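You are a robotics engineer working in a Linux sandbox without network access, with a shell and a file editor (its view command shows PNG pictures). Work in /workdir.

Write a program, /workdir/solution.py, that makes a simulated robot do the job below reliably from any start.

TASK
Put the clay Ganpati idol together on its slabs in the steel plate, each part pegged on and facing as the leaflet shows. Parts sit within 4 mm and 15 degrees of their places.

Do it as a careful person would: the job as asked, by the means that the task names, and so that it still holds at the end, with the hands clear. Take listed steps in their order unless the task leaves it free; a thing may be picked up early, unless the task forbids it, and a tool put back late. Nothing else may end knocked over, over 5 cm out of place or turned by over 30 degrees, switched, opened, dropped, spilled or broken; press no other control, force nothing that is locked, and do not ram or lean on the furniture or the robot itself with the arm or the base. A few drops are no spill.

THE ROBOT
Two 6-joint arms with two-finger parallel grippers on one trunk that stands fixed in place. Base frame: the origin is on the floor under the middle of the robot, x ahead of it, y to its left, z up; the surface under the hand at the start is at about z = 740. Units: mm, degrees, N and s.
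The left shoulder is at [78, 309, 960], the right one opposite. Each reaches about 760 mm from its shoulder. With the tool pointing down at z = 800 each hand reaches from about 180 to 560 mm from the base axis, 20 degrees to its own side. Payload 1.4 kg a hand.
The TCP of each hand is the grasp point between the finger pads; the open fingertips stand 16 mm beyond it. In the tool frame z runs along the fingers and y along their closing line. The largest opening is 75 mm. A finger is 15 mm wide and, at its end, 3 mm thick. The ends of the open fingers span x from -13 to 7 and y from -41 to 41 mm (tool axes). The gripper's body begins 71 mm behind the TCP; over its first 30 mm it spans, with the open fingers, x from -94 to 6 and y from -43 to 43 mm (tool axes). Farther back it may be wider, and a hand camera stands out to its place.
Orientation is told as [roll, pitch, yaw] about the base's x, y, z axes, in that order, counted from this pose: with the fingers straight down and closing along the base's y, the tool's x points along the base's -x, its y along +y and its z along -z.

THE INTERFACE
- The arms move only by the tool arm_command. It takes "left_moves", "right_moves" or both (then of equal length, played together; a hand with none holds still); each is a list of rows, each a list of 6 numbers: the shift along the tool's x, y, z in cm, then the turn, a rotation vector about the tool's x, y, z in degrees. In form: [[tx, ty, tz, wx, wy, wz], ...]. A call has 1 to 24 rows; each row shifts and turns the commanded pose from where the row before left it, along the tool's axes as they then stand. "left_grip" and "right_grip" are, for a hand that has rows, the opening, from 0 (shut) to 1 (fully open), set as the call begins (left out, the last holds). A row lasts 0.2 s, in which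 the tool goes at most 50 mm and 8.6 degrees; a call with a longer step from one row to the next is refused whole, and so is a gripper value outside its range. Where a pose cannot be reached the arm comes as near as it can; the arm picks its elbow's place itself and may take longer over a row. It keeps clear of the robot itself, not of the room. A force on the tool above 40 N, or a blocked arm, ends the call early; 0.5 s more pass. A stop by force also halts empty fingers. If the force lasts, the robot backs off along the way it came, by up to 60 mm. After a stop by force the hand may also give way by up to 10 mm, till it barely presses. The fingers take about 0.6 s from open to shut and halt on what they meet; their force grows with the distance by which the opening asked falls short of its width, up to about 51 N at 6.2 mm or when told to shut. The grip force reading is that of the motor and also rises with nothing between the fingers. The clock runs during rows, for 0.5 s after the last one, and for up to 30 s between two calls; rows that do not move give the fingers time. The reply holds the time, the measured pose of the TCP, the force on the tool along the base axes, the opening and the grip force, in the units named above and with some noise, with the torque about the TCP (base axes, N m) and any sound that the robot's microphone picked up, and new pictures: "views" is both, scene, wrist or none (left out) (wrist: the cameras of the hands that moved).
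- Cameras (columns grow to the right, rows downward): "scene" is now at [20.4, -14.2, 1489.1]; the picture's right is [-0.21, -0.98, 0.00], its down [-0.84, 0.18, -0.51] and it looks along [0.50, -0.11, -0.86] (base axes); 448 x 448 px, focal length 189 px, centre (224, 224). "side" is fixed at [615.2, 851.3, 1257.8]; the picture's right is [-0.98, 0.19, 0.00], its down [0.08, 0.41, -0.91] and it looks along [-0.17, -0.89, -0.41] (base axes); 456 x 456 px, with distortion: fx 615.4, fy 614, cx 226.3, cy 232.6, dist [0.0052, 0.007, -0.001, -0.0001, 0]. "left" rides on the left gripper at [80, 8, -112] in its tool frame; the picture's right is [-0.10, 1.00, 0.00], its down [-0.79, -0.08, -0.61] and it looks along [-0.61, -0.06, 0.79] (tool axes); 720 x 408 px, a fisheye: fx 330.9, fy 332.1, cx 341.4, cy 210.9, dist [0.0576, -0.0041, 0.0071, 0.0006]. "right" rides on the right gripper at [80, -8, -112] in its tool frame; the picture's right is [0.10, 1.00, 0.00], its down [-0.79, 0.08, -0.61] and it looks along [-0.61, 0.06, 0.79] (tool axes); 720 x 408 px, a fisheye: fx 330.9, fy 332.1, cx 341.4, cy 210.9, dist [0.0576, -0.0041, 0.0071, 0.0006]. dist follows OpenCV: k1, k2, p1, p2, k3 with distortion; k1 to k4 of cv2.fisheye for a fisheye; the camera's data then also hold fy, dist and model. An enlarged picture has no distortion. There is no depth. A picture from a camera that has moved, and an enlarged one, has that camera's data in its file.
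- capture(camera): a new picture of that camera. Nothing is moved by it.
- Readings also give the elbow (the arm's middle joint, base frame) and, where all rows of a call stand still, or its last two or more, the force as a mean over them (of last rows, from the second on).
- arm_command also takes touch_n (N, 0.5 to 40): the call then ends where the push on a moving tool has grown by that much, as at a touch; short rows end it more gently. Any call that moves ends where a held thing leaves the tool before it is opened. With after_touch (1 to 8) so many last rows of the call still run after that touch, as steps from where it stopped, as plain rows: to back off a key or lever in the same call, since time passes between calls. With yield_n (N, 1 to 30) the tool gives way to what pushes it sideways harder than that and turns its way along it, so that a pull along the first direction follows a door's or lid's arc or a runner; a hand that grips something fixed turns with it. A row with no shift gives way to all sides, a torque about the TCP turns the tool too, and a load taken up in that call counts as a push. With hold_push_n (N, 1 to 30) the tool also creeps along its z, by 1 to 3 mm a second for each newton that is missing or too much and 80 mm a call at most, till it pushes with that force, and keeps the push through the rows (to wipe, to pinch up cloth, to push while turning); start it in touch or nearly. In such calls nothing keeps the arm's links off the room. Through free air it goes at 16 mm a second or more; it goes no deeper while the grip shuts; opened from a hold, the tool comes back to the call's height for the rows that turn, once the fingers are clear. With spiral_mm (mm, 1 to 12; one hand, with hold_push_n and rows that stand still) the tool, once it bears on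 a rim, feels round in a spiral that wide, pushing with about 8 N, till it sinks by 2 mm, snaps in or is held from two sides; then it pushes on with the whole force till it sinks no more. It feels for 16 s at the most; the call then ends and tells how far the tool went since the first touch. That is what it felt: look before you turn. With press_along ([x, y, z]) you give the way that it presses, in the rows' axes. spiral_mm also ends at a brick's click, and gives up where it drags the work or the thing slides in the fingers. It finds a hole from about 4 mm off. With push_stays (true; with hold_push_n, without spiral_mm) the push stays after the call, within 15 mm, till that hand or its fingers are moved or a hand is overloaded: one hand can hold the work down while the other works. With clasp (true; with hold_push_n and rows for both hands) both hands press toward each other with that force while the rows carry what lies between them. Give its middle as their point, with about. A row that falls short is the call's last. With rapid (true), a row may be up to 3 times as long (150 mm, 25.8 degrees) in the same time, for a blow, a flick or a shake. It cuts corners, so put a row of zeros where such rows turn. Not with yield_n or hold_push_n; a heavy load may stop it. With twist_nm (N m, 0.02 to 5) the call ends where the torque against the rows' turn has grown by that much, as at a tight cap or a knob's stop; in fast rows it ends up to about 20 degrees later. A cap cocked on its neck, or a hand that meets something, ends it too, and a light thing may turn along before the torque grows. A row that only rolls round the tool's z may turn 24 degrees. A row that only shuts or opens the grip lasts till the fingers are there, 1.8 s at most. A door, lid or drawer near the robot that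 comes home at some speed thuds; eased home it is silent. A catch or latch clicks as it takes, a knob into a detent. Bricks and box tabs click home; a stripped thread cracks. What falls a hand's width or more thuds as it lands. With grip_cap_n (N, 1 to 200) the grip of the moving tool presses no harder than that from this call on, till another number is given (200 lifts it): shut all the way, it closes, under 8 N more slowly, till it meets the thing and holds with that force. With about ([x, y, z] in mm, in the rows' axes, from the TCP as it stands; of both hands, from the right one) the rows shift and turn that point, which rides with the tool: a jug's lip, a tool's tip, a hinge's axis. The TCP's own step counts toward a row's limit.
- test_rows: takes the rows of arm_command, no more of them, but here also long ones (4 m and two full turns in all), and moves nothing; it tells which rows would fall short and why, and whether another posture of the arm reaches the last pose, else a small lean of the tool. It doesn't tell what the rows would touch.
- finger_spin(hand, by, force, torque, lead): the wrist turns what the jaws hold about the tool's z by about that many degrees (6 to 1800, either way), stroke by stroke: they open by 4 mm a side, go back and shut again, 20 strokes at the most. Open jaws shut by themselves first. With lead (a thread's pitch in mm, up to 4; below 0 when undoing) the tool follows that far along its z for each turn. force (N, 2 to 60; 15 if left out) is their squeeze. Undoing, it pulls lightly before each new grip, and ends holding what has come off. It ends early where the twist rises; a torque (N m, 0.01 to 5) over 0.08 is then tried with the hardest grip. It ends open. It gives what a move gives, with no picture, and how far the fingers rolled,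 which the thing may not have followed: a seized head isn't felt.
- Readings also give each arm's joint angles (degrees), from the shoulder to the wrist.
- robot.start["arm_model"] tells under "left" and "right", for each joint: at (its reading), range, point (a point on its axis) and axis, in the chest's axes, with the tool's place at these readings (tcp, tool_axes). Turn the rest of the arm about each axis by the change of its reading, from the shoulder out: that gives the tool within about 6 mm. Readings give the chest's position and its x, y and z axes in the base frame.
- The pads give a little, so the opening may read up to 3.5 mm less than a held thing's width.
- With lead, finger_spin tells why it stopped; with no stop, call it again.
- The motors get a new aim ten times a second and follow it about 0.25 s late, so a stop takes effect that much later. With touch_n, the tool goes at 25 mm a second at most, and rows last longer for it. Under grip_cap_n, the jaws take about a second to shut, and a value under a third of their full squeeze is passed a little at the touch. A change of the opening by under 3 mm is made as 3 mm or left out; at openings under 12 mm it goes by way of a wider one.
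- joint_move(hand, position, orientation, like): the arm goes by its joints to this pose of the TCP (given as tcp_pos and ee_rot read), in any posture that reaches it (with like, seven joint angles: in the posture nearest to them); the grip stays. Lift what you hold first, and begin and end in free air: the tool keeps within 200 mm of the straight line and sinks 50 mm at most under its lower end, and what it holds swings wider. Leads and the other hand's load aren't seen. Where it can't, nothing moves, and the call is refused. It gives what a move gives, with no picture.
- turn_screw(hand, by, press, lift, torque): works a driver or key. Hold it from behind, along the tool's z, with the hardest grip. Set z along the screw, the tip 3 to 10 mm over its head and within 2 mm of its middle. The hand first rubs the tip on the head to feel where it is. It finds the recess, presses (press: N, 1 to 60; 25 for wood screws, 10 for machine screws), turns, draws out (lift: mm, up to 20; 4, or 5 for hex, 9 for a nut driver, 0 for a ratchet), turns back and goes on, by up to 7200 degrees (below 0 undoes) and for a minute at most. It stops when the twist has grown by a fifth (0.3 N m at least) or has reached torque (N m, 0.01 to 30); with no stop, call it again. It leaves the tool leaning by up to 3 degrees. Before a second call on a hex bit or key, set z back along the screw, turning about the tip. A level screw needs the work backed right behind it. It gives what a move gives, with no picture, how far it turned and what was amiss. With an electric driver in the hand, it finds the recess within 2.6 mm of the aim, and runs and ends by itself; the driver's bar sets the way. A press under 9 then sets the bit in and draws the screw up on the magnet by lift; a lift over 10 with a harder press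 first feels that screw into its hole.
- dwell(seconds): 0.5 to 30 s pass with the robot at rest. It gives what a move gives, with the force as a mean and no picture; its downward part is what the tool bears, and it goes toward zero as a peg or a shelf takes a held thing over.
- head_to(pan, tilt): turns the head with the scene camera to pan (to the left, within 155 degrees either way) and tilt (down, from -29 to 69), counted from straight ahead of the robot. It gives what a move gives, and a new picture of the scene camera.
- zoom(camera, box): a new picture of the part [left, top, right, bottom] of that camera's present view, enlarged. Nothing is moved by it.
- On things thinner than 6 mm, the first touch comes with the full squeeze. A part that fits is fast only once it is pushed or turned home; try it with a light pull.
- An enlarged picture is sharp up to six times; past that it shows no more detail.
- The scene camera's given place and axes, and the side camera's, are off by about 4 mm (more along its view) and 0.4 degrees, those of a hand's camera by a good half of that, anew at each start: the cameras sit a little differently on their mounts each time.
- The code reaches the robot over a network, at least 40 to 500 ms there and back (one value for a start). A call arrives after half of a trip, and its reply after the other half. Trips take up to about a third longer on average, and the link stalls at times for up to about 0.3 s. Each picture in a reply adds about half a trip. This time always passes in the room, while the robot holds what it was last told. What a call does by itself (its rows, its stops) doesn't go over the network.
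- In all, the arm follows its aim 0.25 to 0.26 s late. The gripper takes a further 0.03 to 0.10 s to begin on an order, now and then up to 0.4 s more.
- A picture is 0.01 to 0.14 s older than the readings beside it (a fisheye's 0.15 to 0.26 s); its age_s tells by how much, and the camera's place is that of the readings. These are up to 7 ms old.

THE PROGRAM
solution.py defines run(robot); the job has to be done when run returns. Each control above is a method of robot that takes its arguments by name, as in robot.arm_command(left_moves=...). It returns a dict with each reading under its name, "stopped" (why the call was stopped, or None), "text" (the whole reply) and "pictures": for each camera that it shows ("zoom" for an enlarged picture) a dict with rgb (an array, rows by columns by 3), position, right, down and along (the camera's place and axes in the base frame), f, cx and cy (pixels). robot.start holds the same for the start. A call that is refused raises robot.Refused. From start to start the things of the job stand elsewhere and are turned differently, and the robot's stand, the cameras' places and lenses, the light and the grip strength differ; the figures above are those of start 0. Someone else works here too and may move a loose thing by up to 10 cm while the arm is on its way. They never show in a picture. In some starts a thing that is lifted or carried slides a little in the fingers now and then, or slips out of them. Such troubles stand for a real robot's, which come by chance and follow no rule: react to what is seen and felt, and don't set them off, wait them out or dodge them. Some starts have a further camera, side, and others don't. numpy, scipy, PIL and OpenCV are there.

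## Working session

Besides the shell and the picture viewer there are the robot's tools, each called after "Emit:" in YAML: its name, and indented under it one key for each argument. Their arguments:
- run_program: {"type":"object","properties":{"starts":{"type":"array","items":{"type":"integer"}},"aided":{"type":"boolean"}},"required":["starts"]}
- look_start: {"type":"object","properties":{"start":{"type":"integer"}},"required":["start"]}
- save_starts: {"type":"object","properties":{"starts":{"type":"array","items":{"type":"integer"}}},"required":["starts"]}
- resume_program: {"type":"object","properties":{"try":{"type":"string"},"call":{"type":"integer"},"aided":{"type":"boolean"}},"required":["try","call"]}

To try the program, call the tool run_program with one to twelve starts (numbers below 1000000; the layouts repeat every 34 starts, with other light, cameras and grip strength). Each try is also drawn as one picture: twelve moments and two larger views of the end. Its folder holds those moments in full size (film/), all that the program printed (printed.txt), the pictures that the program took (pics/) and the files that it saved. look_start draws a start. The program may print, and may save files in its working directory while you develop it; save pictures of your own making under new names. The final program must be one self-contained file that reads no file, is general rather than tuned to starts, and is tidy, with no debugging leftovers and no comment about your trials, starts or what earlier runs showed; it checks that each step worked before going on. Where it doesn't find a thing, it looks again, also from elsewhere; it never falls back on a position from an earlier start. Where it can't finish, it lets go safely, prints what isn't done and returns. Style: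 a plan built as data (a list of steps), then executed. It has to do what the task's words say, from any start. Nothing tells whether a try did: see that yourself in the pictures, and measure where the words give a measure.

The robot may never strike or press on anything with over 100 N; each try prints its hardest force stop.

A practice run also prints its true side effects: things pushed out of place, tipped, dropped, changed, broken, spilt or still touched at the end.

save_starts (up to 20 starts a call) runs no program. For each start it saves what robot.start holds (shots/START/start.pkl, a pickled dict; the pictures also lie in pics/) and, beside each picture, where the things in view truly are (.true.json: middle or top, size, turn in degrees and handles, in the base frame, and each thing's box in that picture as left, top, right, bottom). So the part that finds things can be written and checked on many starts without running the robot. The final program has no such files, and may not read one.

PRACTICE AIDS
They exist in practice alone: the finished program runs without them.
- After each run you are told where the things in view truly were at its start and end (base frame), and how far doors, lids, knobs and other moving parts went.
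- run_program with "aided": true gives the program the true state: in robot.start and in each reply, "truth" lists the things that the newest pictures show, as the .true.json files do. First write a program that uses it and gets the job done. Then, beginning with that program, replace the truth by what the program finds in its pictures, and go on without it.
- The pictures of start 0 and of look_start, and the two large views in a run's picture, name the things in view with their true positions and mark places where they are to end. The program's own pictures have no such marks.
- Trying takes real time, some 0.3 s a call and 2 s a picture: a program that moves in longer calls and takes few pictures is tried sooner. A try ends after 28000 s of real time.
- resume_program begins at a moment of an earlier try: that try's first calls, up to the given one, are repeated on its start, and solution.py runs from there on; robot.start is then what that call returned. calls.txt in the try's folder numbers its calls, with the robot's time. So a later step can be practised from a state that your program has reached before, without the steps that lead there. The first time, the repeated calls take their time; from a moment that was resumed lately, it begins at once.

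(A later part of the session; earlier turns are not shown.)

View /workdir/runs/023_start27/film.png

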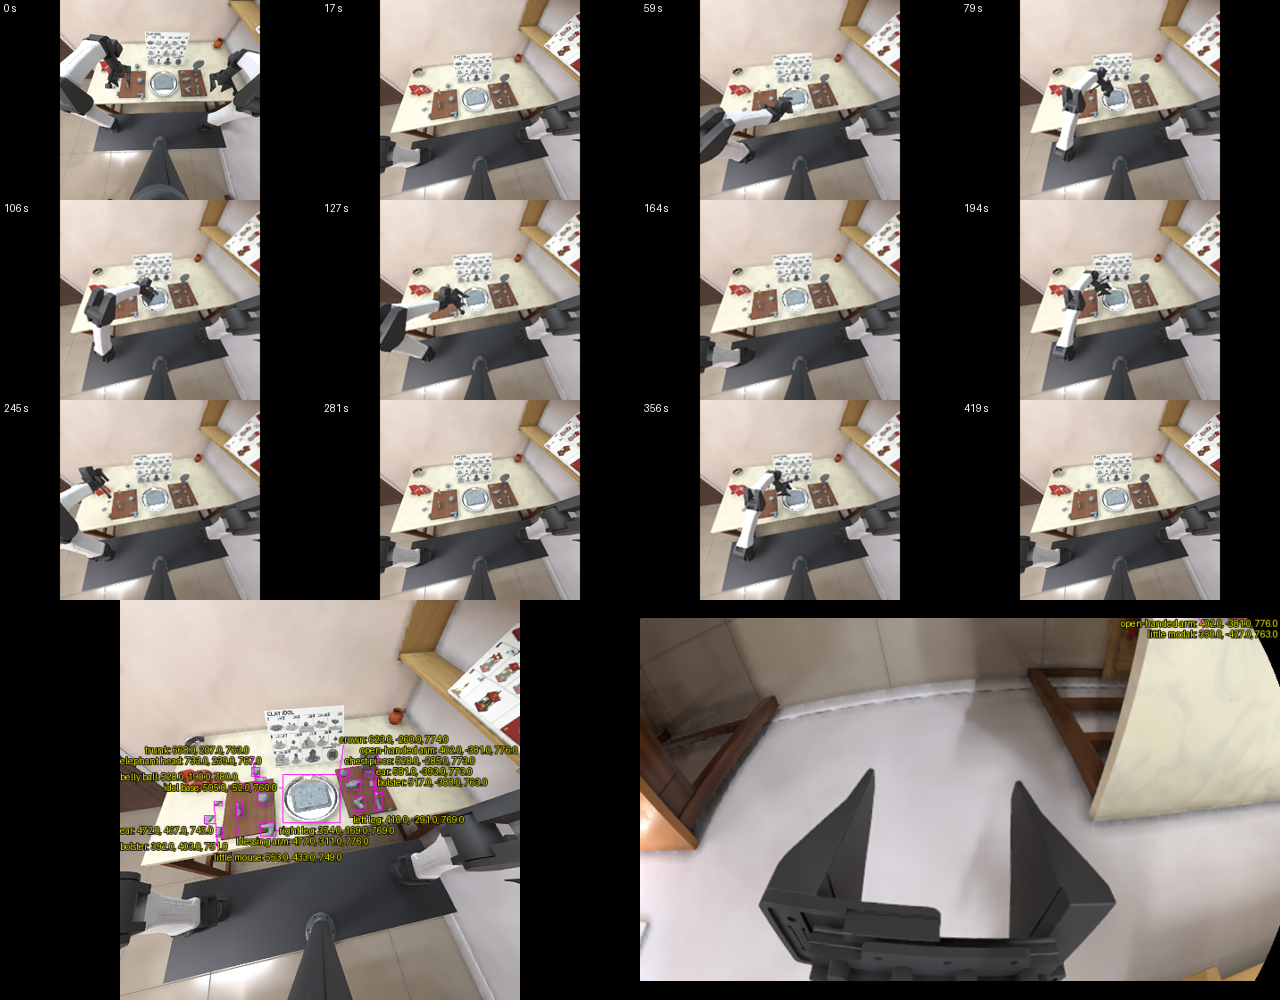

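```bash
cd /workdir; ls; wc -l src/*.py
```

```text
build.py
dev
mk.py
pics
runs
shots
solution.py
src
src_017
src_018
src_020
src_022
src_023
start0
tmp
   122 src/10_geometry.py
   116 src/20_kinematics.py
    91 src/30_camera.py
   174 src/40_solids.py
   128 src/42_shapes.py
    67 src/43_parts.py
    69 src/44_outlines.py
   179 src/46_fit.py
   156 src/48_survey.py
   126 src/49_recognise.py
    86 src/50_pegs.py
   252 src/52_room.py
   230 src/54_grasps.py
   221 src/60_arm.py
   201 src/62_routes.py
   133 src/70_moving.py
   259 src/72_looking.py
   177 src/74_handling.py
   148 src/75_seating.py
   162 src/76_job.py
   418 src/99_weights.py
  3515 total
```

```bash
cd /workdir; cat src/48_survey.py src/49_recognise.py
```

```text
# ======================================================================== what stands on the table

BOARD = TABLE + 12
FIXTURES = {'left': [((137.5, 56.5), (22, 22), 69), ((48, 62.5), (6, 6), 12)],
            'right': [((126, -52), (6, 32), 12), ((49, -63), (6, 6), 12)]}


@dataclass(eq=False)
class Box:
    T: np.ndarray
    half: np.ndarray

    @property
    def centre(self):
        return self.T[:3, 3]

    @property
    def radius(self):
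        return norm(self.half)

    @classmethod
    def standing(cls, centre, size, yaw, top):
        return cls(pose(rot(Z, yaw), (*centre, top - 100)), np.array([size[0] / 2, size[1] / 2, 100]))

    def distance(self, points):
        return block((points - self.T[:3, 3]) @ self.T[:3, :3], 0, self.half)

    def looms(self, _):
        return 180

    def hides(self, points, eye):
        starts, ways = apply(inv(self.T), points), (eye - points) @ self.T[:3, :3] + 1e-9
        faces = (np.array([-self.half, self.half])[:, None] - starts) / ways
        return faces.min(0).max(1, initial=0) < faces.max(0).min(1, initial=1)


def level_at(boards, points):
    """The height of the table, or of the last of the boards, under points."""
    level = np.full(np.shape(points)[:-1], TABLE)
    for board in boards:
        level[board.distance(points * np.array([1, 1, 0]) + Z * TABLE) < 0] = board.centre[2] + board.half[2]
    return level


def blobs(mask, least):
    """The connected pieces of a mask that have so many pixels at least, the largest first."""
    _, labels, stats, _ = cv2.connectedComponentsWithStats(np.uint8(mask))
    sizes = stats[:, cv2.CC_STAT_AREA]
    return (labels == k for k in np.argsort(-sizes) if k and sizes[k] >= least)


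def pixels_of(mask):
    return np.argwhere(mask)[:, ::-1] + 0.5


def grown(mask, pixels):
    """A mask widened, or narrowed by a negative number."""
    disc = cv2.getStructuringElement(cv2.MORPH_ELLIPSE, (2 * int(abs(pixels) + 0.5) + 1,) * 2)
    return (cv2.dilate if pixels > 0 else cv2.erode)(np.uint8(mask), disc) > 0


def marked(view, uv):
    mask = np.zeros(view.rgb.shape[:2], bool)
    mask[tuple(uv[view.shows(uv, 0)].astype(int).T[::-1])] = True
    return mask


def silhouette(body, view, margin=0.0):
    mask, scale = marked(view, view.project(apply(body.T, body.solid.points))), view.scale(body.centre)
    return grown(grown(mask, (margin + 1) * scale), -scale) if mask.any() else mask


def mosaic(tiles, whole, low, high):
    """Enlarged pictures from one eye, matched in brightness to the whole one, as one that looks straight down."""
    eye, scale = whole.eye, 1.2
    size = np.int32(scale * np.subtract(high, low))
    plan = View(np.zeros((*size, 3), np.uint8), pose(frame(-Z, -Y), eye), scale * (eye[2] - TABLE),
                scale * (np.array(high) - eye[:2])[::-1])
    total, weights = np.zeros((*size, 3), np.float32), np.full((*size, 1), 1e-6, np.float32)
    for tile in tiles:
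        height, width = tile.rgb.shape[:2]
        uv = np.dstack(np.meshgrid(np.linspace(20, width - 20, 25), np.linspace(20, height - 20, 25)))
        gain = np.median((sample(whole.rgb, whole.project(eye + 500 * tile.rays(uv))) + 1.0) / (sample(tile.rgb, uv) + 1.0),
                         (0, 1))
        weight = plan.repaint(tile, np.float32(np.outer(np.hanning(height), np.hanning(width)) ** 2))[..., None]
        total += plan.repaint(tile) * np.float32(gain) * weight
        weights += weight
    total /= weights
    plan.rgb = np.uint8(np.minimum(total * (165 / np.percentile(total[::8, ::8].mean(2), 70)), 255))
    return plan


def oblong(plan, mask, level):
    """The middle, the size and the turn of the least oblong round a mask, at a height."""
    return cv2.minAreaRect(np.float32(plan.on_level(pixels_of(mask), level)[:, :2]))


def find_base(plan):
    """The slabs' pose: they are the largest oblong of clay. Its height tells by how much the camera's is off."""
    found = []
    for blob in itertools.islice(blobs(grown(grown(plan.clay > 0.5, 8), -8), 15000), 4):
        centre, size, yaw = oblong(plan, blob, TABLE + 15)
        if 140 < min(size) and max(size) < 260:
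            close = plan.facing(np.array([*centre, TABLE]), 170, 1.3)
            for half_turn in (0, 180):
                T = pose(rot(Z, yaw + half_turn + 90 * (size[0] < size[1])), (*centre, TABLE))
                chain = loosely(T, T[:3, 3], (0, 0, 8), (15, 15, 7))
                shots = [Shot(close, (), {SLABS: (SLABS.solid, chain)})]
                slide(shots, chain[1], (20, 20, 0))
                fit(shots, (6, 5, 4, 3, 2, 1.5), 2.5)
                found.append((agreement(shots, SLABS)[0], end_of(chain)))
                log('base', found[-1][0], found[-1][1][:3, 3])  # dev
    share, T = max(found, key=lambda entry: entry[0], default=(0, None))
    return T if share > 0.3 else None


def fixtures_on(board, side):
    """Boxes round the post and the pegs that stand on the board on one side of the plate."""
    yaw = (np.degrees(np.arctan2(board.T[1, 0], board.T[0, 0])) + 45) % 90 - 45
    return [Box.standing((board.centre + rot(Z, yaw) @ [*place, 0])[:2], size, yaw, BOARD + height)
            for place, size, height in FIXTURES[side]]


def find_furniture(plan, base):
    """The boards, and boxes round what else is in the way: their fixtures, cloth, pots, and last the leaflet."""
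    r, g, _ = np.moveaxis(np.log(cv2.GaussianBlur(plan.rgb, (0, 0), 1) + np.float32(8)), 2, 0)
    plate = cv2.circle(np.zeros(r.shape, np.uint8), np.int32(plan.project(base[:3, 3] + 12 * Z)), 190, 1, -1) > 0
    redness = r - g - np.median((r - g)[plan.rgb.any(2) & (r > 4.6)])
    ruddy = grown(grown(grown((redness > 0.17) & ~plate, -2), 7), -5)
    boards, others = [], []
    for blob in blobs(ruddy, 1500):
        body, (centre, size, yaw) = grown(grown(blob, -16), 16), oblong(plan, blob, BOARD - 4)
        if body.sum() > 50000 and np.median(redness[blob]) < 0.6:
            boards.append(Box.standing(*oblong(plan, body, BOARD - 4), BOARD))
            others += fixtures_on(boards[-1], 'left' if centre[1] > base[1, 3] else 'right')
        elif min(size) > 35 and centre[0] > base[0, 3] - 200:
            others.append(Box.standing(centre, np.subtract(size, 16), yaw, TABLE + 32))
    ink = cv2.morphologyEx(g, cv2.MORPH_BLACKHAT, np.ones((7, 7), np.uint8)) > 0.1
    ink &= ~(plate | grown(plan.clay > 0.5, 10) | grown(ruddy | ~plan.rgb.any(2), 7))
    return boards, [*others, find_leaflet(plan.on_level(pixels_of(ink), TABLE), base)]


def find_leaflet(ink, base):
    """A box behind the leaflet, which leans back: its foot is a long line of ink with bare table before it."""
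    found = []
    for yaw in np.arange(-24, 24, 0.5):
        T = base @ pose(rot(Z, yaw))
        cells = np.histogram2d(*apply(inv(T), ink).T[:2], (np.arange(-320, 324, 4), np.arange(110, 330, 2)))[0] > 0
        line = (cells[:, :-1] | cells[:, 1:]).sum(0)
        for k in range(12, 75):
            found.append((line[k] - 2 * line[k - 12:k - 5].mean(), T @ pose(p=(0, 111 + 2 * k, 0)), cells[:, k - 1:k + 20]))
    _, T, cells = max(found, key=lambda entry: entry[0])
    inked = np.convolve(np.minimum(cells.sum(1), 3) - 0.5, np.ones(104), 'valid')
    return Box(T @ pose(rot(X, -34), (4 * inked.argmax() - 112, -8, 0)) @ pose(p=(0, 100, 130)), np.array([228, 100, 200]))



# ======================================================================== telling the loose parts and how they lie

class Piece(Body):
    """A part at a pose. share is how much of its outline the pictures bore out; sure tells that close ones did."""

    def __init__(self, kind, T, share=0.0, worth=0.0):
        super().__init__(kind.solid, T)
        self.kind, self.share, self.worth, self.sure = kind, share, worth, False


def set_down(kind, T, boards, way=-Z):
    """The pose moved along a way until the part rests on the table or a board."""
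    points, way = apply(T, kind.solid.points[::7]), way / -way[2]
    drop = points[:, 2].min() - TABLE - 6
    for _ in range(2):
        drop = (points[:, 2] - level_at(boards, points + drop * way)).min()
    return shifted(T, drop * way)


def stood_up(R):
    return rot(np.cross(R[:, 2], Z), angle(R[:, 2], Z)) @ R


def unexplained(view, known):
    """The map of clay without what known bodies cover."""
    clay = view.clay.copy()
    for body in known:
        if isinstance(body, Body):
            clay[silhouette(body, view, 1.5)] = 0
    return clay


def suggestions(view, region, kinds, boards, whole):
    """Pieces whose outline suits a region of a picture that faces it, or a part of it; the likeliest first."""
    pieces = []
    for kind in kinds:
        level = BOARD - 6 + (-kind.low[2] if kind is HALO else 0.5 * kind.solid.radius)
        scale = view.scale(view.on_level(view.c, level))
        areas = region.sum() / scale ** 2 * np.array((0.7, 1.45) if whole else (0.15, 3))
        worth, axes, uv = likenesses(kind.solid, view, scale, region, areas)
        tilts = angle(axes[:, :, 2], Z)
        for pool, count in ((tilts < 17, 2), (tilts >= 17, 4)):
            for _ in range(count if kind.alike < ROUND else count // 2):
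                if pool.any():
                    k = np.flatnonzero(pool)[worth[pool].argmax()]
                    R, centre = stood_up(axes[k]) if tilts[k] < 17 else axes[k], view.on_level(uv[k], level)
                    T = set_down(kind, pose(R, centre - R @ kind.solid.centre), boards, centre - view.eye)
                    pieces.append(Piece(kind, T, worth=worth[k] * (1.15 if tilts[k] < 17 else 1)))
                    like = angle(axes[:, :, 2], R[:, 2]) < 30
                    pool &= ~(like & ((angle(axes[:, :, 0], R[:, 0]) < 30) | (kind.alike == ROUND)))
    return sorted(pieces, key=lambda piece: -piece.worth)[:14 if whole else 24]


def tested(pieces, views, known):
    """The pieces fitted to pictures from one side or more, the one that explains them best first."""
    gains = [unexplained(view, known) - 2 * (1 - view.clay) * view.rgb.any(2) for view in views]
    results = []
    for piece in pieces:
        upright, alone = piece.T[2, 2] > 0.999, len(views) == 1
        chain = loosely(piece.T, piece.centre, (1.5, 1.5, 15) if upright else 15, (6, 6, 1.5 if alone else 3))
        shots = [Shot(view, () if alone else loosely(view.T, piece.centre, 0, 0.8), {piece: (piece.solid, chain)}, known)
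                 for view in views]
        fit(shots, np.maximum(piece.radius / np.array([9, 13, 20, 40]), [2.5, 2, 1.3, 1]), max(1.2, piece.radius / 28))
        share, length = agreement(shots, piece)
        result = Piece(piece.kind, end_of(chain), share, (share - 1) * length)
        for shot, gain in zip(shots, gains):
            scale = shot.picture.scale(pieces[0].centre)
            result.worth += gain[silhouette(result, shot.view)].sum() / scale ** 2 / 12
            if piece in shot.rims:
                outline = grown(marked(shot.view, shot.traced(piece)[2]), max(1.1, piece.radius / 28) * scale)
                result.worth += norm(shot.view.edges[outline]).sum() / scale / 2
        result.worth -= len(views) * (piece.kind is not TRUNK) * min(angle(result.T[:3, 2], Z) / 3, 14)
        results.append(result)
    return sorted(results, key=lambda piece: -piece.worth)


def recognise(view, wanted, known, boards, possible):
    """Finds loose parts of the wanted kinds in a picture, apart from known bodies, where possible(piece) holds."""
    wanted, known, found = list(wanted), list(known), []
    for whole, least in ((True, 0.72), (False, 0.6), (False, 0.45)):
        options = []
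        for blob in blobs(grown(grown(unexplained(view, known) > 0.5, -2), 2), 60) if wanted else ():
            uv = pixels_of(blob)
            centre = view.on_level((uv.min(0) + uv.max(0)) / 2, BOARD + 10)
            size = norm(uv.max(0) - uv.min(0)) / 2 / view.scale(centre)
            if 7 < size < 240 and possible(centre):
                close = view.facing(centre, size + 25, 1.6)
                region = close.repaint(view, np.uint8(blob)) > 0
                likely = tested(suggestions(close, region, dict.fromkeys(wanted), boards, whole), [close], known)
                options.append([piece for piece in likely if piece.worth > 0.75 * likely[0].worth or not whole])
        while options := [rest for option in options if (rest := [piece for piece in option if piece.kind in wanted])]:
            best = options.pop(int(np.argmax([option[0].share for option in options])))[0]
            if best.share > least and best.worth > 0:
                wanted.remove(best.kind)
                known.append(front_kept(best, X - Z / 4))
                found.append(best)
    return found


def close_ups(piece, views):
    return [view.facing(piece.centre, 1.15 * piece.radius + 22, np.clip(90 / piece.radius, 1.4, 2.6)) for view in views]


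def identify(piece, views, known, boards):
    """The piece as close pictures from several sides show it, whichever way it was thought to lie."""
    centre, views, pieces = piece.centre, close_ups(piece, views), [piece]
    for view in views:
        near = np.zeros(view.clay.shape, np.uint8)
        cv2.circle(near, np.int32(view.c), int((piece.radius + 10) * view.scale(centre)), 1, -1)
        region = (unexplained(view, known) > 0.5) & (near > 0)
        if region.sum() > 100:
            pieces += suggestions(view, region, [piece.kind], boards, False)
    best = tested(pieces, views, known)[0]
    count = 1 if piece.kind.alike > 1 else 2 if best.share > 0.87 else 10
    axes = [R @ rot(Z, 360 * k / count) for R in (best.T[:3, :3], frame(Z, best.T[:3, 0])) for k in range(count)]
    pieces = [Piece(best.kind, pose(R, best.centre - R @ best.solid.centre)) for R in axes]
    return front_kept(tested(pieces, views, known)[0], piece.T[:3, 1])


def front_kept(piece, back):
    """The outlines of the halo and the belly don't tell their fronts; this takes their backs to point a given way."""
    if piece.kind in (HALO, BELLY):
        turns = piece.T @ pose(rot(Z, np.arange(0, 360, 180 if piece.kind is HALO else 1)))
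        piece.T = turns[(turns[:, :3, 1] @ back).argmax()]
    return piece
```

```bash
cd /workdir; cat src/43_parts.py src/52_room.py
```

```text
# ======================================================================== the kinds of parts, and their places

@dataclass(frozen=True)
class Kind:
    """A shape within two corners, the place where it takes its peg, and the turns about z that leave it alike."""
    shape: object
    low: tuple
    high: tuple
    hole: tuple
    alike: int = 1
    way_in: tuple = (0, 0, -1)

    def solid(self):
        return Solid(self.shape, self.low, self.high, float(np.clip(norm(np.subtract(self.high, self.low)) / 140, 0.6, 1.3)))


ROUND = 24
SLABS = Kind(slabs, (-101, -91, 0), (101, 81, 40), (0, 0, 0))
BOLSTER = Kind(bolster, (-26, -13, -11), (26, 13, 12), (0, 0, -9.7), 2)
BELLY = Kind(belly, (-28, -28, -28), (28, 28, 28), (0, 0, -27.8), ROUND)
RIGHT_LEG = Kind(right_leg, (-34, -35, -17), (34, 35, 18), (-14.6, -13, -15.8))
LEFT_LEG = Kind(left_leg, (-34, -35, -17), (34, 35, 18), (14.6, -13, -15.8))
CHEST = Kind(chest, (-41, -23, -21), (41, 22, 22), (0, -0.5, -20.5))
BLESSING_ARM = Kind(blessing_arm, (-13, -32, -24), (12, 32, 25), (1.2, -2.8, -23))
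OPEN_ARM = Kind(open_arm, (-10, -44, -24), (15, 41, 25), (1.35, 5, -23))
HEAD = Kind(head, (-23, -27, -27), (23, 27, 27), (0, 2.1, -26.5))
TRUNK = Kind(trunk, (-10, -26, -51), (28, 16, 12), (0, 0, 0), way_in=tuple(bearing(90, -20)))
EAR = Kind(ear, (-22, -8, -22), (23, 8, 23), (-13.6, 0, -22.7))
CROWN = Kind(crown, (-22, -22, -22), (22, 22, 22), (0, 0, -21.5), ROUND)
MOUSE = Kind(mouse, (-21, -11, -10), (22, 11, 12), (2.3, 0.6, -9.2))
MODAK = Kind(modak, (-10, -10, -11), (10, 10, 11), (0, 0, -11.8), ROUND)
HALO = Kind(halo, (-53, -8, -79), (53, 8, 80), (0, 0, -79))
FINGER = Kind(finger, (-95, 0, -63), (8, 23, 17), (0, 0, 0))
WRIST = Kind(wrist, (-96, -45, -190), (106, 45, -60), (0, 0, 0))


@dataclass(frozen=True)
class Step:
    """A part goes on a peg of another: the peg's foot in that one's axes, its length, and the part's turn on it."""
    name: str
    kind: Kind
    on: str
    peg: tuple
    length: float
    yaw: float = 0.0


PLAN = [
    Step('right bolster', BOLSTER, 'slabs', (-56.4, 43.7, 27.0), 11.0),
    Step('left bolster', BOLSTER, 'slabs', (56.4, 43.7, 27.0), 11.0),
    Step('belly', BELLY, 'slabs', (0, 10.4, 27.0), 11.4),
    Step('right leg', RIGHT_LEG, 'slabs', (-52.4, -25.9, 27.0), 11.6),
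    Step('left leg', LEFT_LEG, 'slabs', (52.4, -25.9, 27.0), 11.6),
    Step('mouse', MOUSE, 'slabs', (40.4, -72.3, 14.8), 8.6),
    Step('chest', CHEST, 'belly', (0, 0, 15.0), 12.5),
    Step('blessing arm', BLESSING_ARM, 'right leg', (-14.2, -0.1, 7.1), 10.0),
    Step('open-handed arm', OPEN_ARM, 'left leg', (14.2, -0.1, 7.1), 10.0),
    Step('head', HEAD, 'chest', (0, -0.5, 8.9), 12.4),
    Step('trunk', TRUNK, 'head', (0, -19.4, -10.9), 15.5),
    Step('right ear', EAR, 'chest', (-32.2, 1.5, 8.9), 12.4, 180),
    Step('left ear', EAR, 'chest', (32.2, 1.5, 8.9), 12.4),
    Step('crown', CROWN, 'head', (0, 2.1, 15.0), 11.0),
    Step('modak', MODAK, 'open-handed arm', (1.5, -30.7, -15.2), 10.0),
    Step('halo', HALO, 'slabs', (0, 53.7, 27.0), 11.3),
]
STEPS = {step.name: step for step in PLAN}

# ======================================================================== keeping clear of things

ROOMY = 16.0
EFFORT = np.array([1.2, 1.2, 1, 0.6, 0.5, 0.3])
UPPER_ARM = np.linspace([0, 0, 60, 50], [0, 0, 264, 50], 5)
FOREARM = np.linspace([20, 0, 50, 45], [245, 0, 60, 45], 6)
WRIST_MOTORS = np.array([[-44, 0, -215, 42], [-95, 0, -195, 45.0]])
TABLE_TOP = Box.standing((600, 0), (1200, 3000), 0, TABLE)
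WALL = Box(pose(p=(500, -950, 1000)), np.array([1000, 200, 1000]))


def robot_body(p):
    """What the robot keeps its hands out of: its trunk, its shoulders and its head."""
    p = mirror(p, Y)
    return union(block(p, (0, 0, 551), (163, 430, 302)), limb(p, (60, 300, 700, 50), (60, 300, 900, 50)),
                 block(p, (0, 0, 1200), (110, 150, 400)))


@dataclass(eq=False)
class Balls:
    """An obstacle made of balls (x, y, z, radius)."""
    balls: np.ndarray

    def __post_init__(self):
        self.centre = self.balls[:, :3].mean(0)
        self.radius = (norm(self.balls[:, :3] - self.centre) + self.balls[:, 3]).max()

    def distance(self, points):
        return (cdist(points, self.balls[:, :3]) - self.balls[:, 3]).min(1)


class Padded:
    """An obstacle with a margin round it."""

    def __init__(self, thing, margin):
        self.thing, self.margin, self.centre, self.radius = thing, margin, thing.centre, thing.radius + margin

    def distance(self, points):
        return self.thing.distance(points) - self.margin


def thinned(points, count):
    return points[np.random.default_rng(0).permutation(len(points))[:count]]


@functools.cache
def balls_round(solid, slack, growth=0.0):
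    """A few balls that cover a solid. They stand out by slack, and by more with the distance from its origin."""
    cells = thinned(np.argwhere(solid.grid < -0.4), 60000)
    centres, depth = solid.low + cells * solid.step, -solid.grid[tuple(cells.T)]
    ridge = depth > ndimage.maximum_filter(-solid.grid, 3)[tuple(cells.T)] - 0.7 * solid.step
    balls = thinned(np.c_[centres, depth + slack + growth * norm(centres)][ridge], 2000)
    skin = thinned(solid.points, 6000)
    covers = np.array([norm(skin - ball[:3]) < ball[3] for ball in balls])
    gains, left, chosen = covers.sum(1), np.ones(len(skin), bool), []
    while gains.max() > 2:
        chosen.append(gains.argmax())
        gains -= covers[:, left & covers[chosen[-1]]].sum(1)
        left &= ~covers[chosen[-1]]
    return balls[chosen]


def carried(T, balls):
    centres = balls[..., :3] @ np.swapaxes(T[..., :3, :3], -1, -2) + T[..., None, :3, 3]
    return np.concatenate([centres, np.broadcast_to(balls[..., 3:], (*centres.shape[:-1], 1))], -1)


def finger_balls(gap, fine=True):
    """The fingers in the tool's axes, for one opening or for many."""
    finger = balls_round(FINGER.solid, 0.4 if fine else 5, 0.05) + np.multiply.outer(gap, [[0, 0.5, 0, 0]])
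    return np.concatenate([finger, finger * [1, -1, 1, 1]], -2)


def wrist_balls(fine=True):
    return np.r_[balls_round(WRIST.solid, 3 if fine else 10), WRIST_MOTORS]


def link_balls(links):
    return np.concatenate([carried(links[1], UPPER_ARM), carried(links[2], FOREARM)], -2)


def hand_bodies(tool, gap):
    finger = pose(p=(0, gap / 2, 0))
    return [Body(WRIST.solid, tool), Body(FINGER.solid, tool @ finger),
            Body(FINGER.solid, tool @ np.diag([1.0, -1, 1, 1]) @ finger)]


def clearance(obstacles, balls, most=ROOMY):
    """The least gap between obstacles and each set of balls (..., n, 4), up to a most."""
    centres, radii = np.ascontiguousarray(balls[..., :3]).reshape(-1, 3), balls[..., 3].ravel()
    gaps = np.full(len(radii), float(most))
    low, high = (centres - radii[:, None]).min(0, initial=1e4), (centres + radii[:, None]).max(0, initial=-1e4)
    for obstacle in obstacles:
        if norm(np.clip(obstacle.centre, low, high) - obstacle.centre) < obstacle.radius + most:
            near = np.flatnonzero(norm(centres - obstacle.centre) - radii < obstacle.radius + most)
            gaps[near] = np.minimum(gaps[near], obstacle.distance(centres[near]) - radii[near])
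    return gaps.reshape(balls.shape[:-1]).min(-1)


class Room:
    """What is known of the things on the table."""

    def __init__(self, base, boards, furniture):
        self.boards, self.furniture, self.loose, self.seated = boards, furniture, [], {'slabs': Piece(SLABS, base)}

    @property
    def base(self):
        return self.seated['slabs'].T

    @property
    def levels(self):
        """What a part may lie on."""
        return self.boards + [Box(self.base @ pose(p=(0, y, 0)), np.array(half))
                              for y, half in ((-5, (98, 83, 15)), (7.4, (83, 58, 27)))]

    @property
    def rim(self):
        """The steel plate's rim."""
        return Balls(carried(self.base, np.c_[141 * bearing(np.arange(0, 360, 4), 0) + 7 * Z, np.full(90, 10)]))

    def pieces(self, *without):
        return [piece for piece in (*self.seated.values(), *self.loose) if piece not in without]

    def hiding(self, piece):
        """What may stand between a camera and a piece: the other parts and the post."""
        return [*self.pieces(piece), *(post for post in self.furniture if 5 < post.half[0] < 15)]

    def obstacles(self, *without):
        """The ground counts as a little lower than it is, since a fingertip may touch it."""
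        ground = [Box(shifted(box.T, -1.5 * Z), box.half) for box in (TABLE_TOP, *self.boards)]
        return [WALL, self.rim, *ground, *self.furniture,
                *(piece if piece.sure or piece.radius > 35 else Balls(np.array([[*piece.centre, piece.radius + 2]]))
                  for piece in self.pieces(*without))]

    def on_table(self, points):
        """Whether a part may lie at points."""
        ahead = points[..., 0] - self.base[0, 3]
        return (ahead > -240) & (ahead < 360) & (abs(points[..., 1] + 100) < 680) & (self.furniture[-1].distance(points) > -10)

    def in_plate(self, points, margin=0.0):
        return norm((points - self.base[:3, 3])[..., :2]) < 150 + margin

    def pegged(self, piece):
        """Whether a loose part may stand on a peg."""
        foot = apply(piece.T, piece.kind.hole)
        return self.in_plate(foot) or any(box.distance(foot) < 12 for box in self.furniture)

    def turn_board(self, pivot, yaw):
        """Turns the board under a point about that, with what stands on it."""
        for board in self.boards:
            if level_at([board], pivot) > TABLE:
                for thing in [*(thing for thing in self.furniture + self.loose if level_at([board], thing.centre) > TABLE),
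                              board]:
                    thing.T = turned(thing.T, yaw * Z, pivot)

    def move(self, by):
        for thing in (*self.boards, *self.furniture, *self.pieces()):
            thing.T = by @ thing.T

    def move_idol(self, base):
        by = base @ inv(self.base)
        for piece in self.seated.values():
            piece.T = by @ piece.T

    def level(self):
        """Sets the idol back onto the table; an arm's reckoning has it a little off."""
        self.move_idol(pose(frame(Z, self.base[:3, 0]), (*self.base[:2, 3], TABLE)))

    def seat(self, step, bearer=None):
        """Where a part belongs: on its peg as that stands, square to the slabs unless its own peg is square."""
        if bearer is None:
            bearer = self.seated[step.on].T if step.on in self.seated else self.seat(STEPS[step.on])
        axes = (bearer if step.kind is TRUNK else self.base)[:3, :3] @ rot(Z, step.yaw)
        return pose(axes, apply(bearer, step.peg) - axes @ step.kind.hole)

    def place(self, step):
        """Where the leaflet has a part, counted from the slabs."""
        return self.seat(step, self.place(STEPS[step.on]) if step.on in STEPS else self.base)

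    def astray(self, step, piece):
        """By how many mm a part, or what it is to bear, is off the step's place, and by how many degrees."""
        place = self.place(step)
        turns = alike_poses(step.kind, piece.T, 2)
        T = turns[norm(rotvec((turns @ inv(place))[:, :3, :3])).argmin()]
        points = np.array([step.kind.solid.centre, *(other.peg + other.kind.solid.centre * (other.kind is TRUNK)
                                                     for other in PLAN if other.on == step.name)])
        turned = angle(T[:3, 2], place[:3, 2]) if step.kind.alike == ROUND else norm(rotvec((T @ inv(place))[:3, :3]))
        return norm(apply(T, points) - apply(place, points)).max(), turned

    def resting(self, piece):
        """A loose part's pose on what it lies on; an arm's reckoning has it a little above or below."""
        T = set_down(piece.kind, piece.T, self.levels)
        return T if norm((T - piece.T)[:3, 3]) < 9 else piece.T

    def way_out(self, piece):
        """The way in which to lift a loose part: up, unless it hangs on its peg."""
        for step in PLAN:
            seat, hole = self.seat(step), piece.kind.hole
            if step.kind is piece.kind and norm(apply(piece.T, hole) - apply(seat, hole)) < step.length:
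                return -seat[:3, :3] @ step.kind.way_in
        return Z

    def free_spots(self, piece, keep_off):
        """Level places on the table or a board with room for a part and a hand, well spread."""
        grid = np.stack(np.meshgrid(np.arange(-150, 100, 12) + self.base[0, 3], np.arange(-600, 400, 12), TABLE), -1)
        spots, radius = grid.reshape(-1, 3), min(piece.radius, 45)
        levels = level_at(self.boards, spots[:, None] + (radius + 6) * bearing(np.arange(0, 360, 45), 0))
        spots = np.c_[spots[:, :2], levels[:, 0]][np.ptp(levels, axis=1) == 0]
        spots = spots[~self.in_plate(spots, 10 + radius)]
        probes = np.c_[spots + 10 * Z, np.full(len(spots), radius)][:, None]
        gaps = clearance([*self.furniture, *self.pieces(piece), *keep_off], probes, 45) - abs(spots[:, 1] + 50) / 100
        chosen = []
        while len(chosen) < 14 and gaps.max(initial=0) > 12:
            chosen.append(spots[gaps.argmax()])
            gaps[norm(spots - chosen[-1]) < 60] = 0
        return np.reshape(chosen, (-1, 3))


def joint_line(a, b):
    return np.linspace(a, b, int(norm((b - a) * EFFORT) / 1.6) + 2)[1:]


def find_path(start, goal, free, hints, tries):
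    """The corners of a way through free joint angles, found by two trees that grow toward each other."""
    def grow(tree, target):
        branch = min(tree, key=lambda branch: norm(branch[-1] - target))
        line = joint_line(branch[-1], target)
        reached = np.argmin(np.r_[free(line), False])
        if reached == len(line) or reached > 4:
            tree.append([*branch, line[-1] if reached == len(line) else line[reached - 3]])
        return reached == len(line)

    trees = [[[start]], [[goal]]]
    if grow(trees[0], goal):
        return [start, goal]
    for tree, targets in zip(trees, hints):
        for target in targets:
            grow(tree, target)
    for k in range(tries):
        mine, other = trees[k % 2], trees[1 - k % 2]
        if k > 1:
            grow(mine, np.clip(start + RANDOM.random() * (goal - start) + RANDOM.normal(0, 12 + k / 5, 6), *LIMITS.T))
        if grow(other, mine[-1][-1]):
            corners = trees[0][-1] + trees[1][-1][-2::-1]
            path = [start]
            while len(corners) > 1:
                corners = corners[next(n for n in range(len(corners) - 1, 0, -1)
                                       if n == 1 or free(joint_line(corners[0], corners[n])).all()):]
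                path.append(corners[0])
            return path
    return None
```

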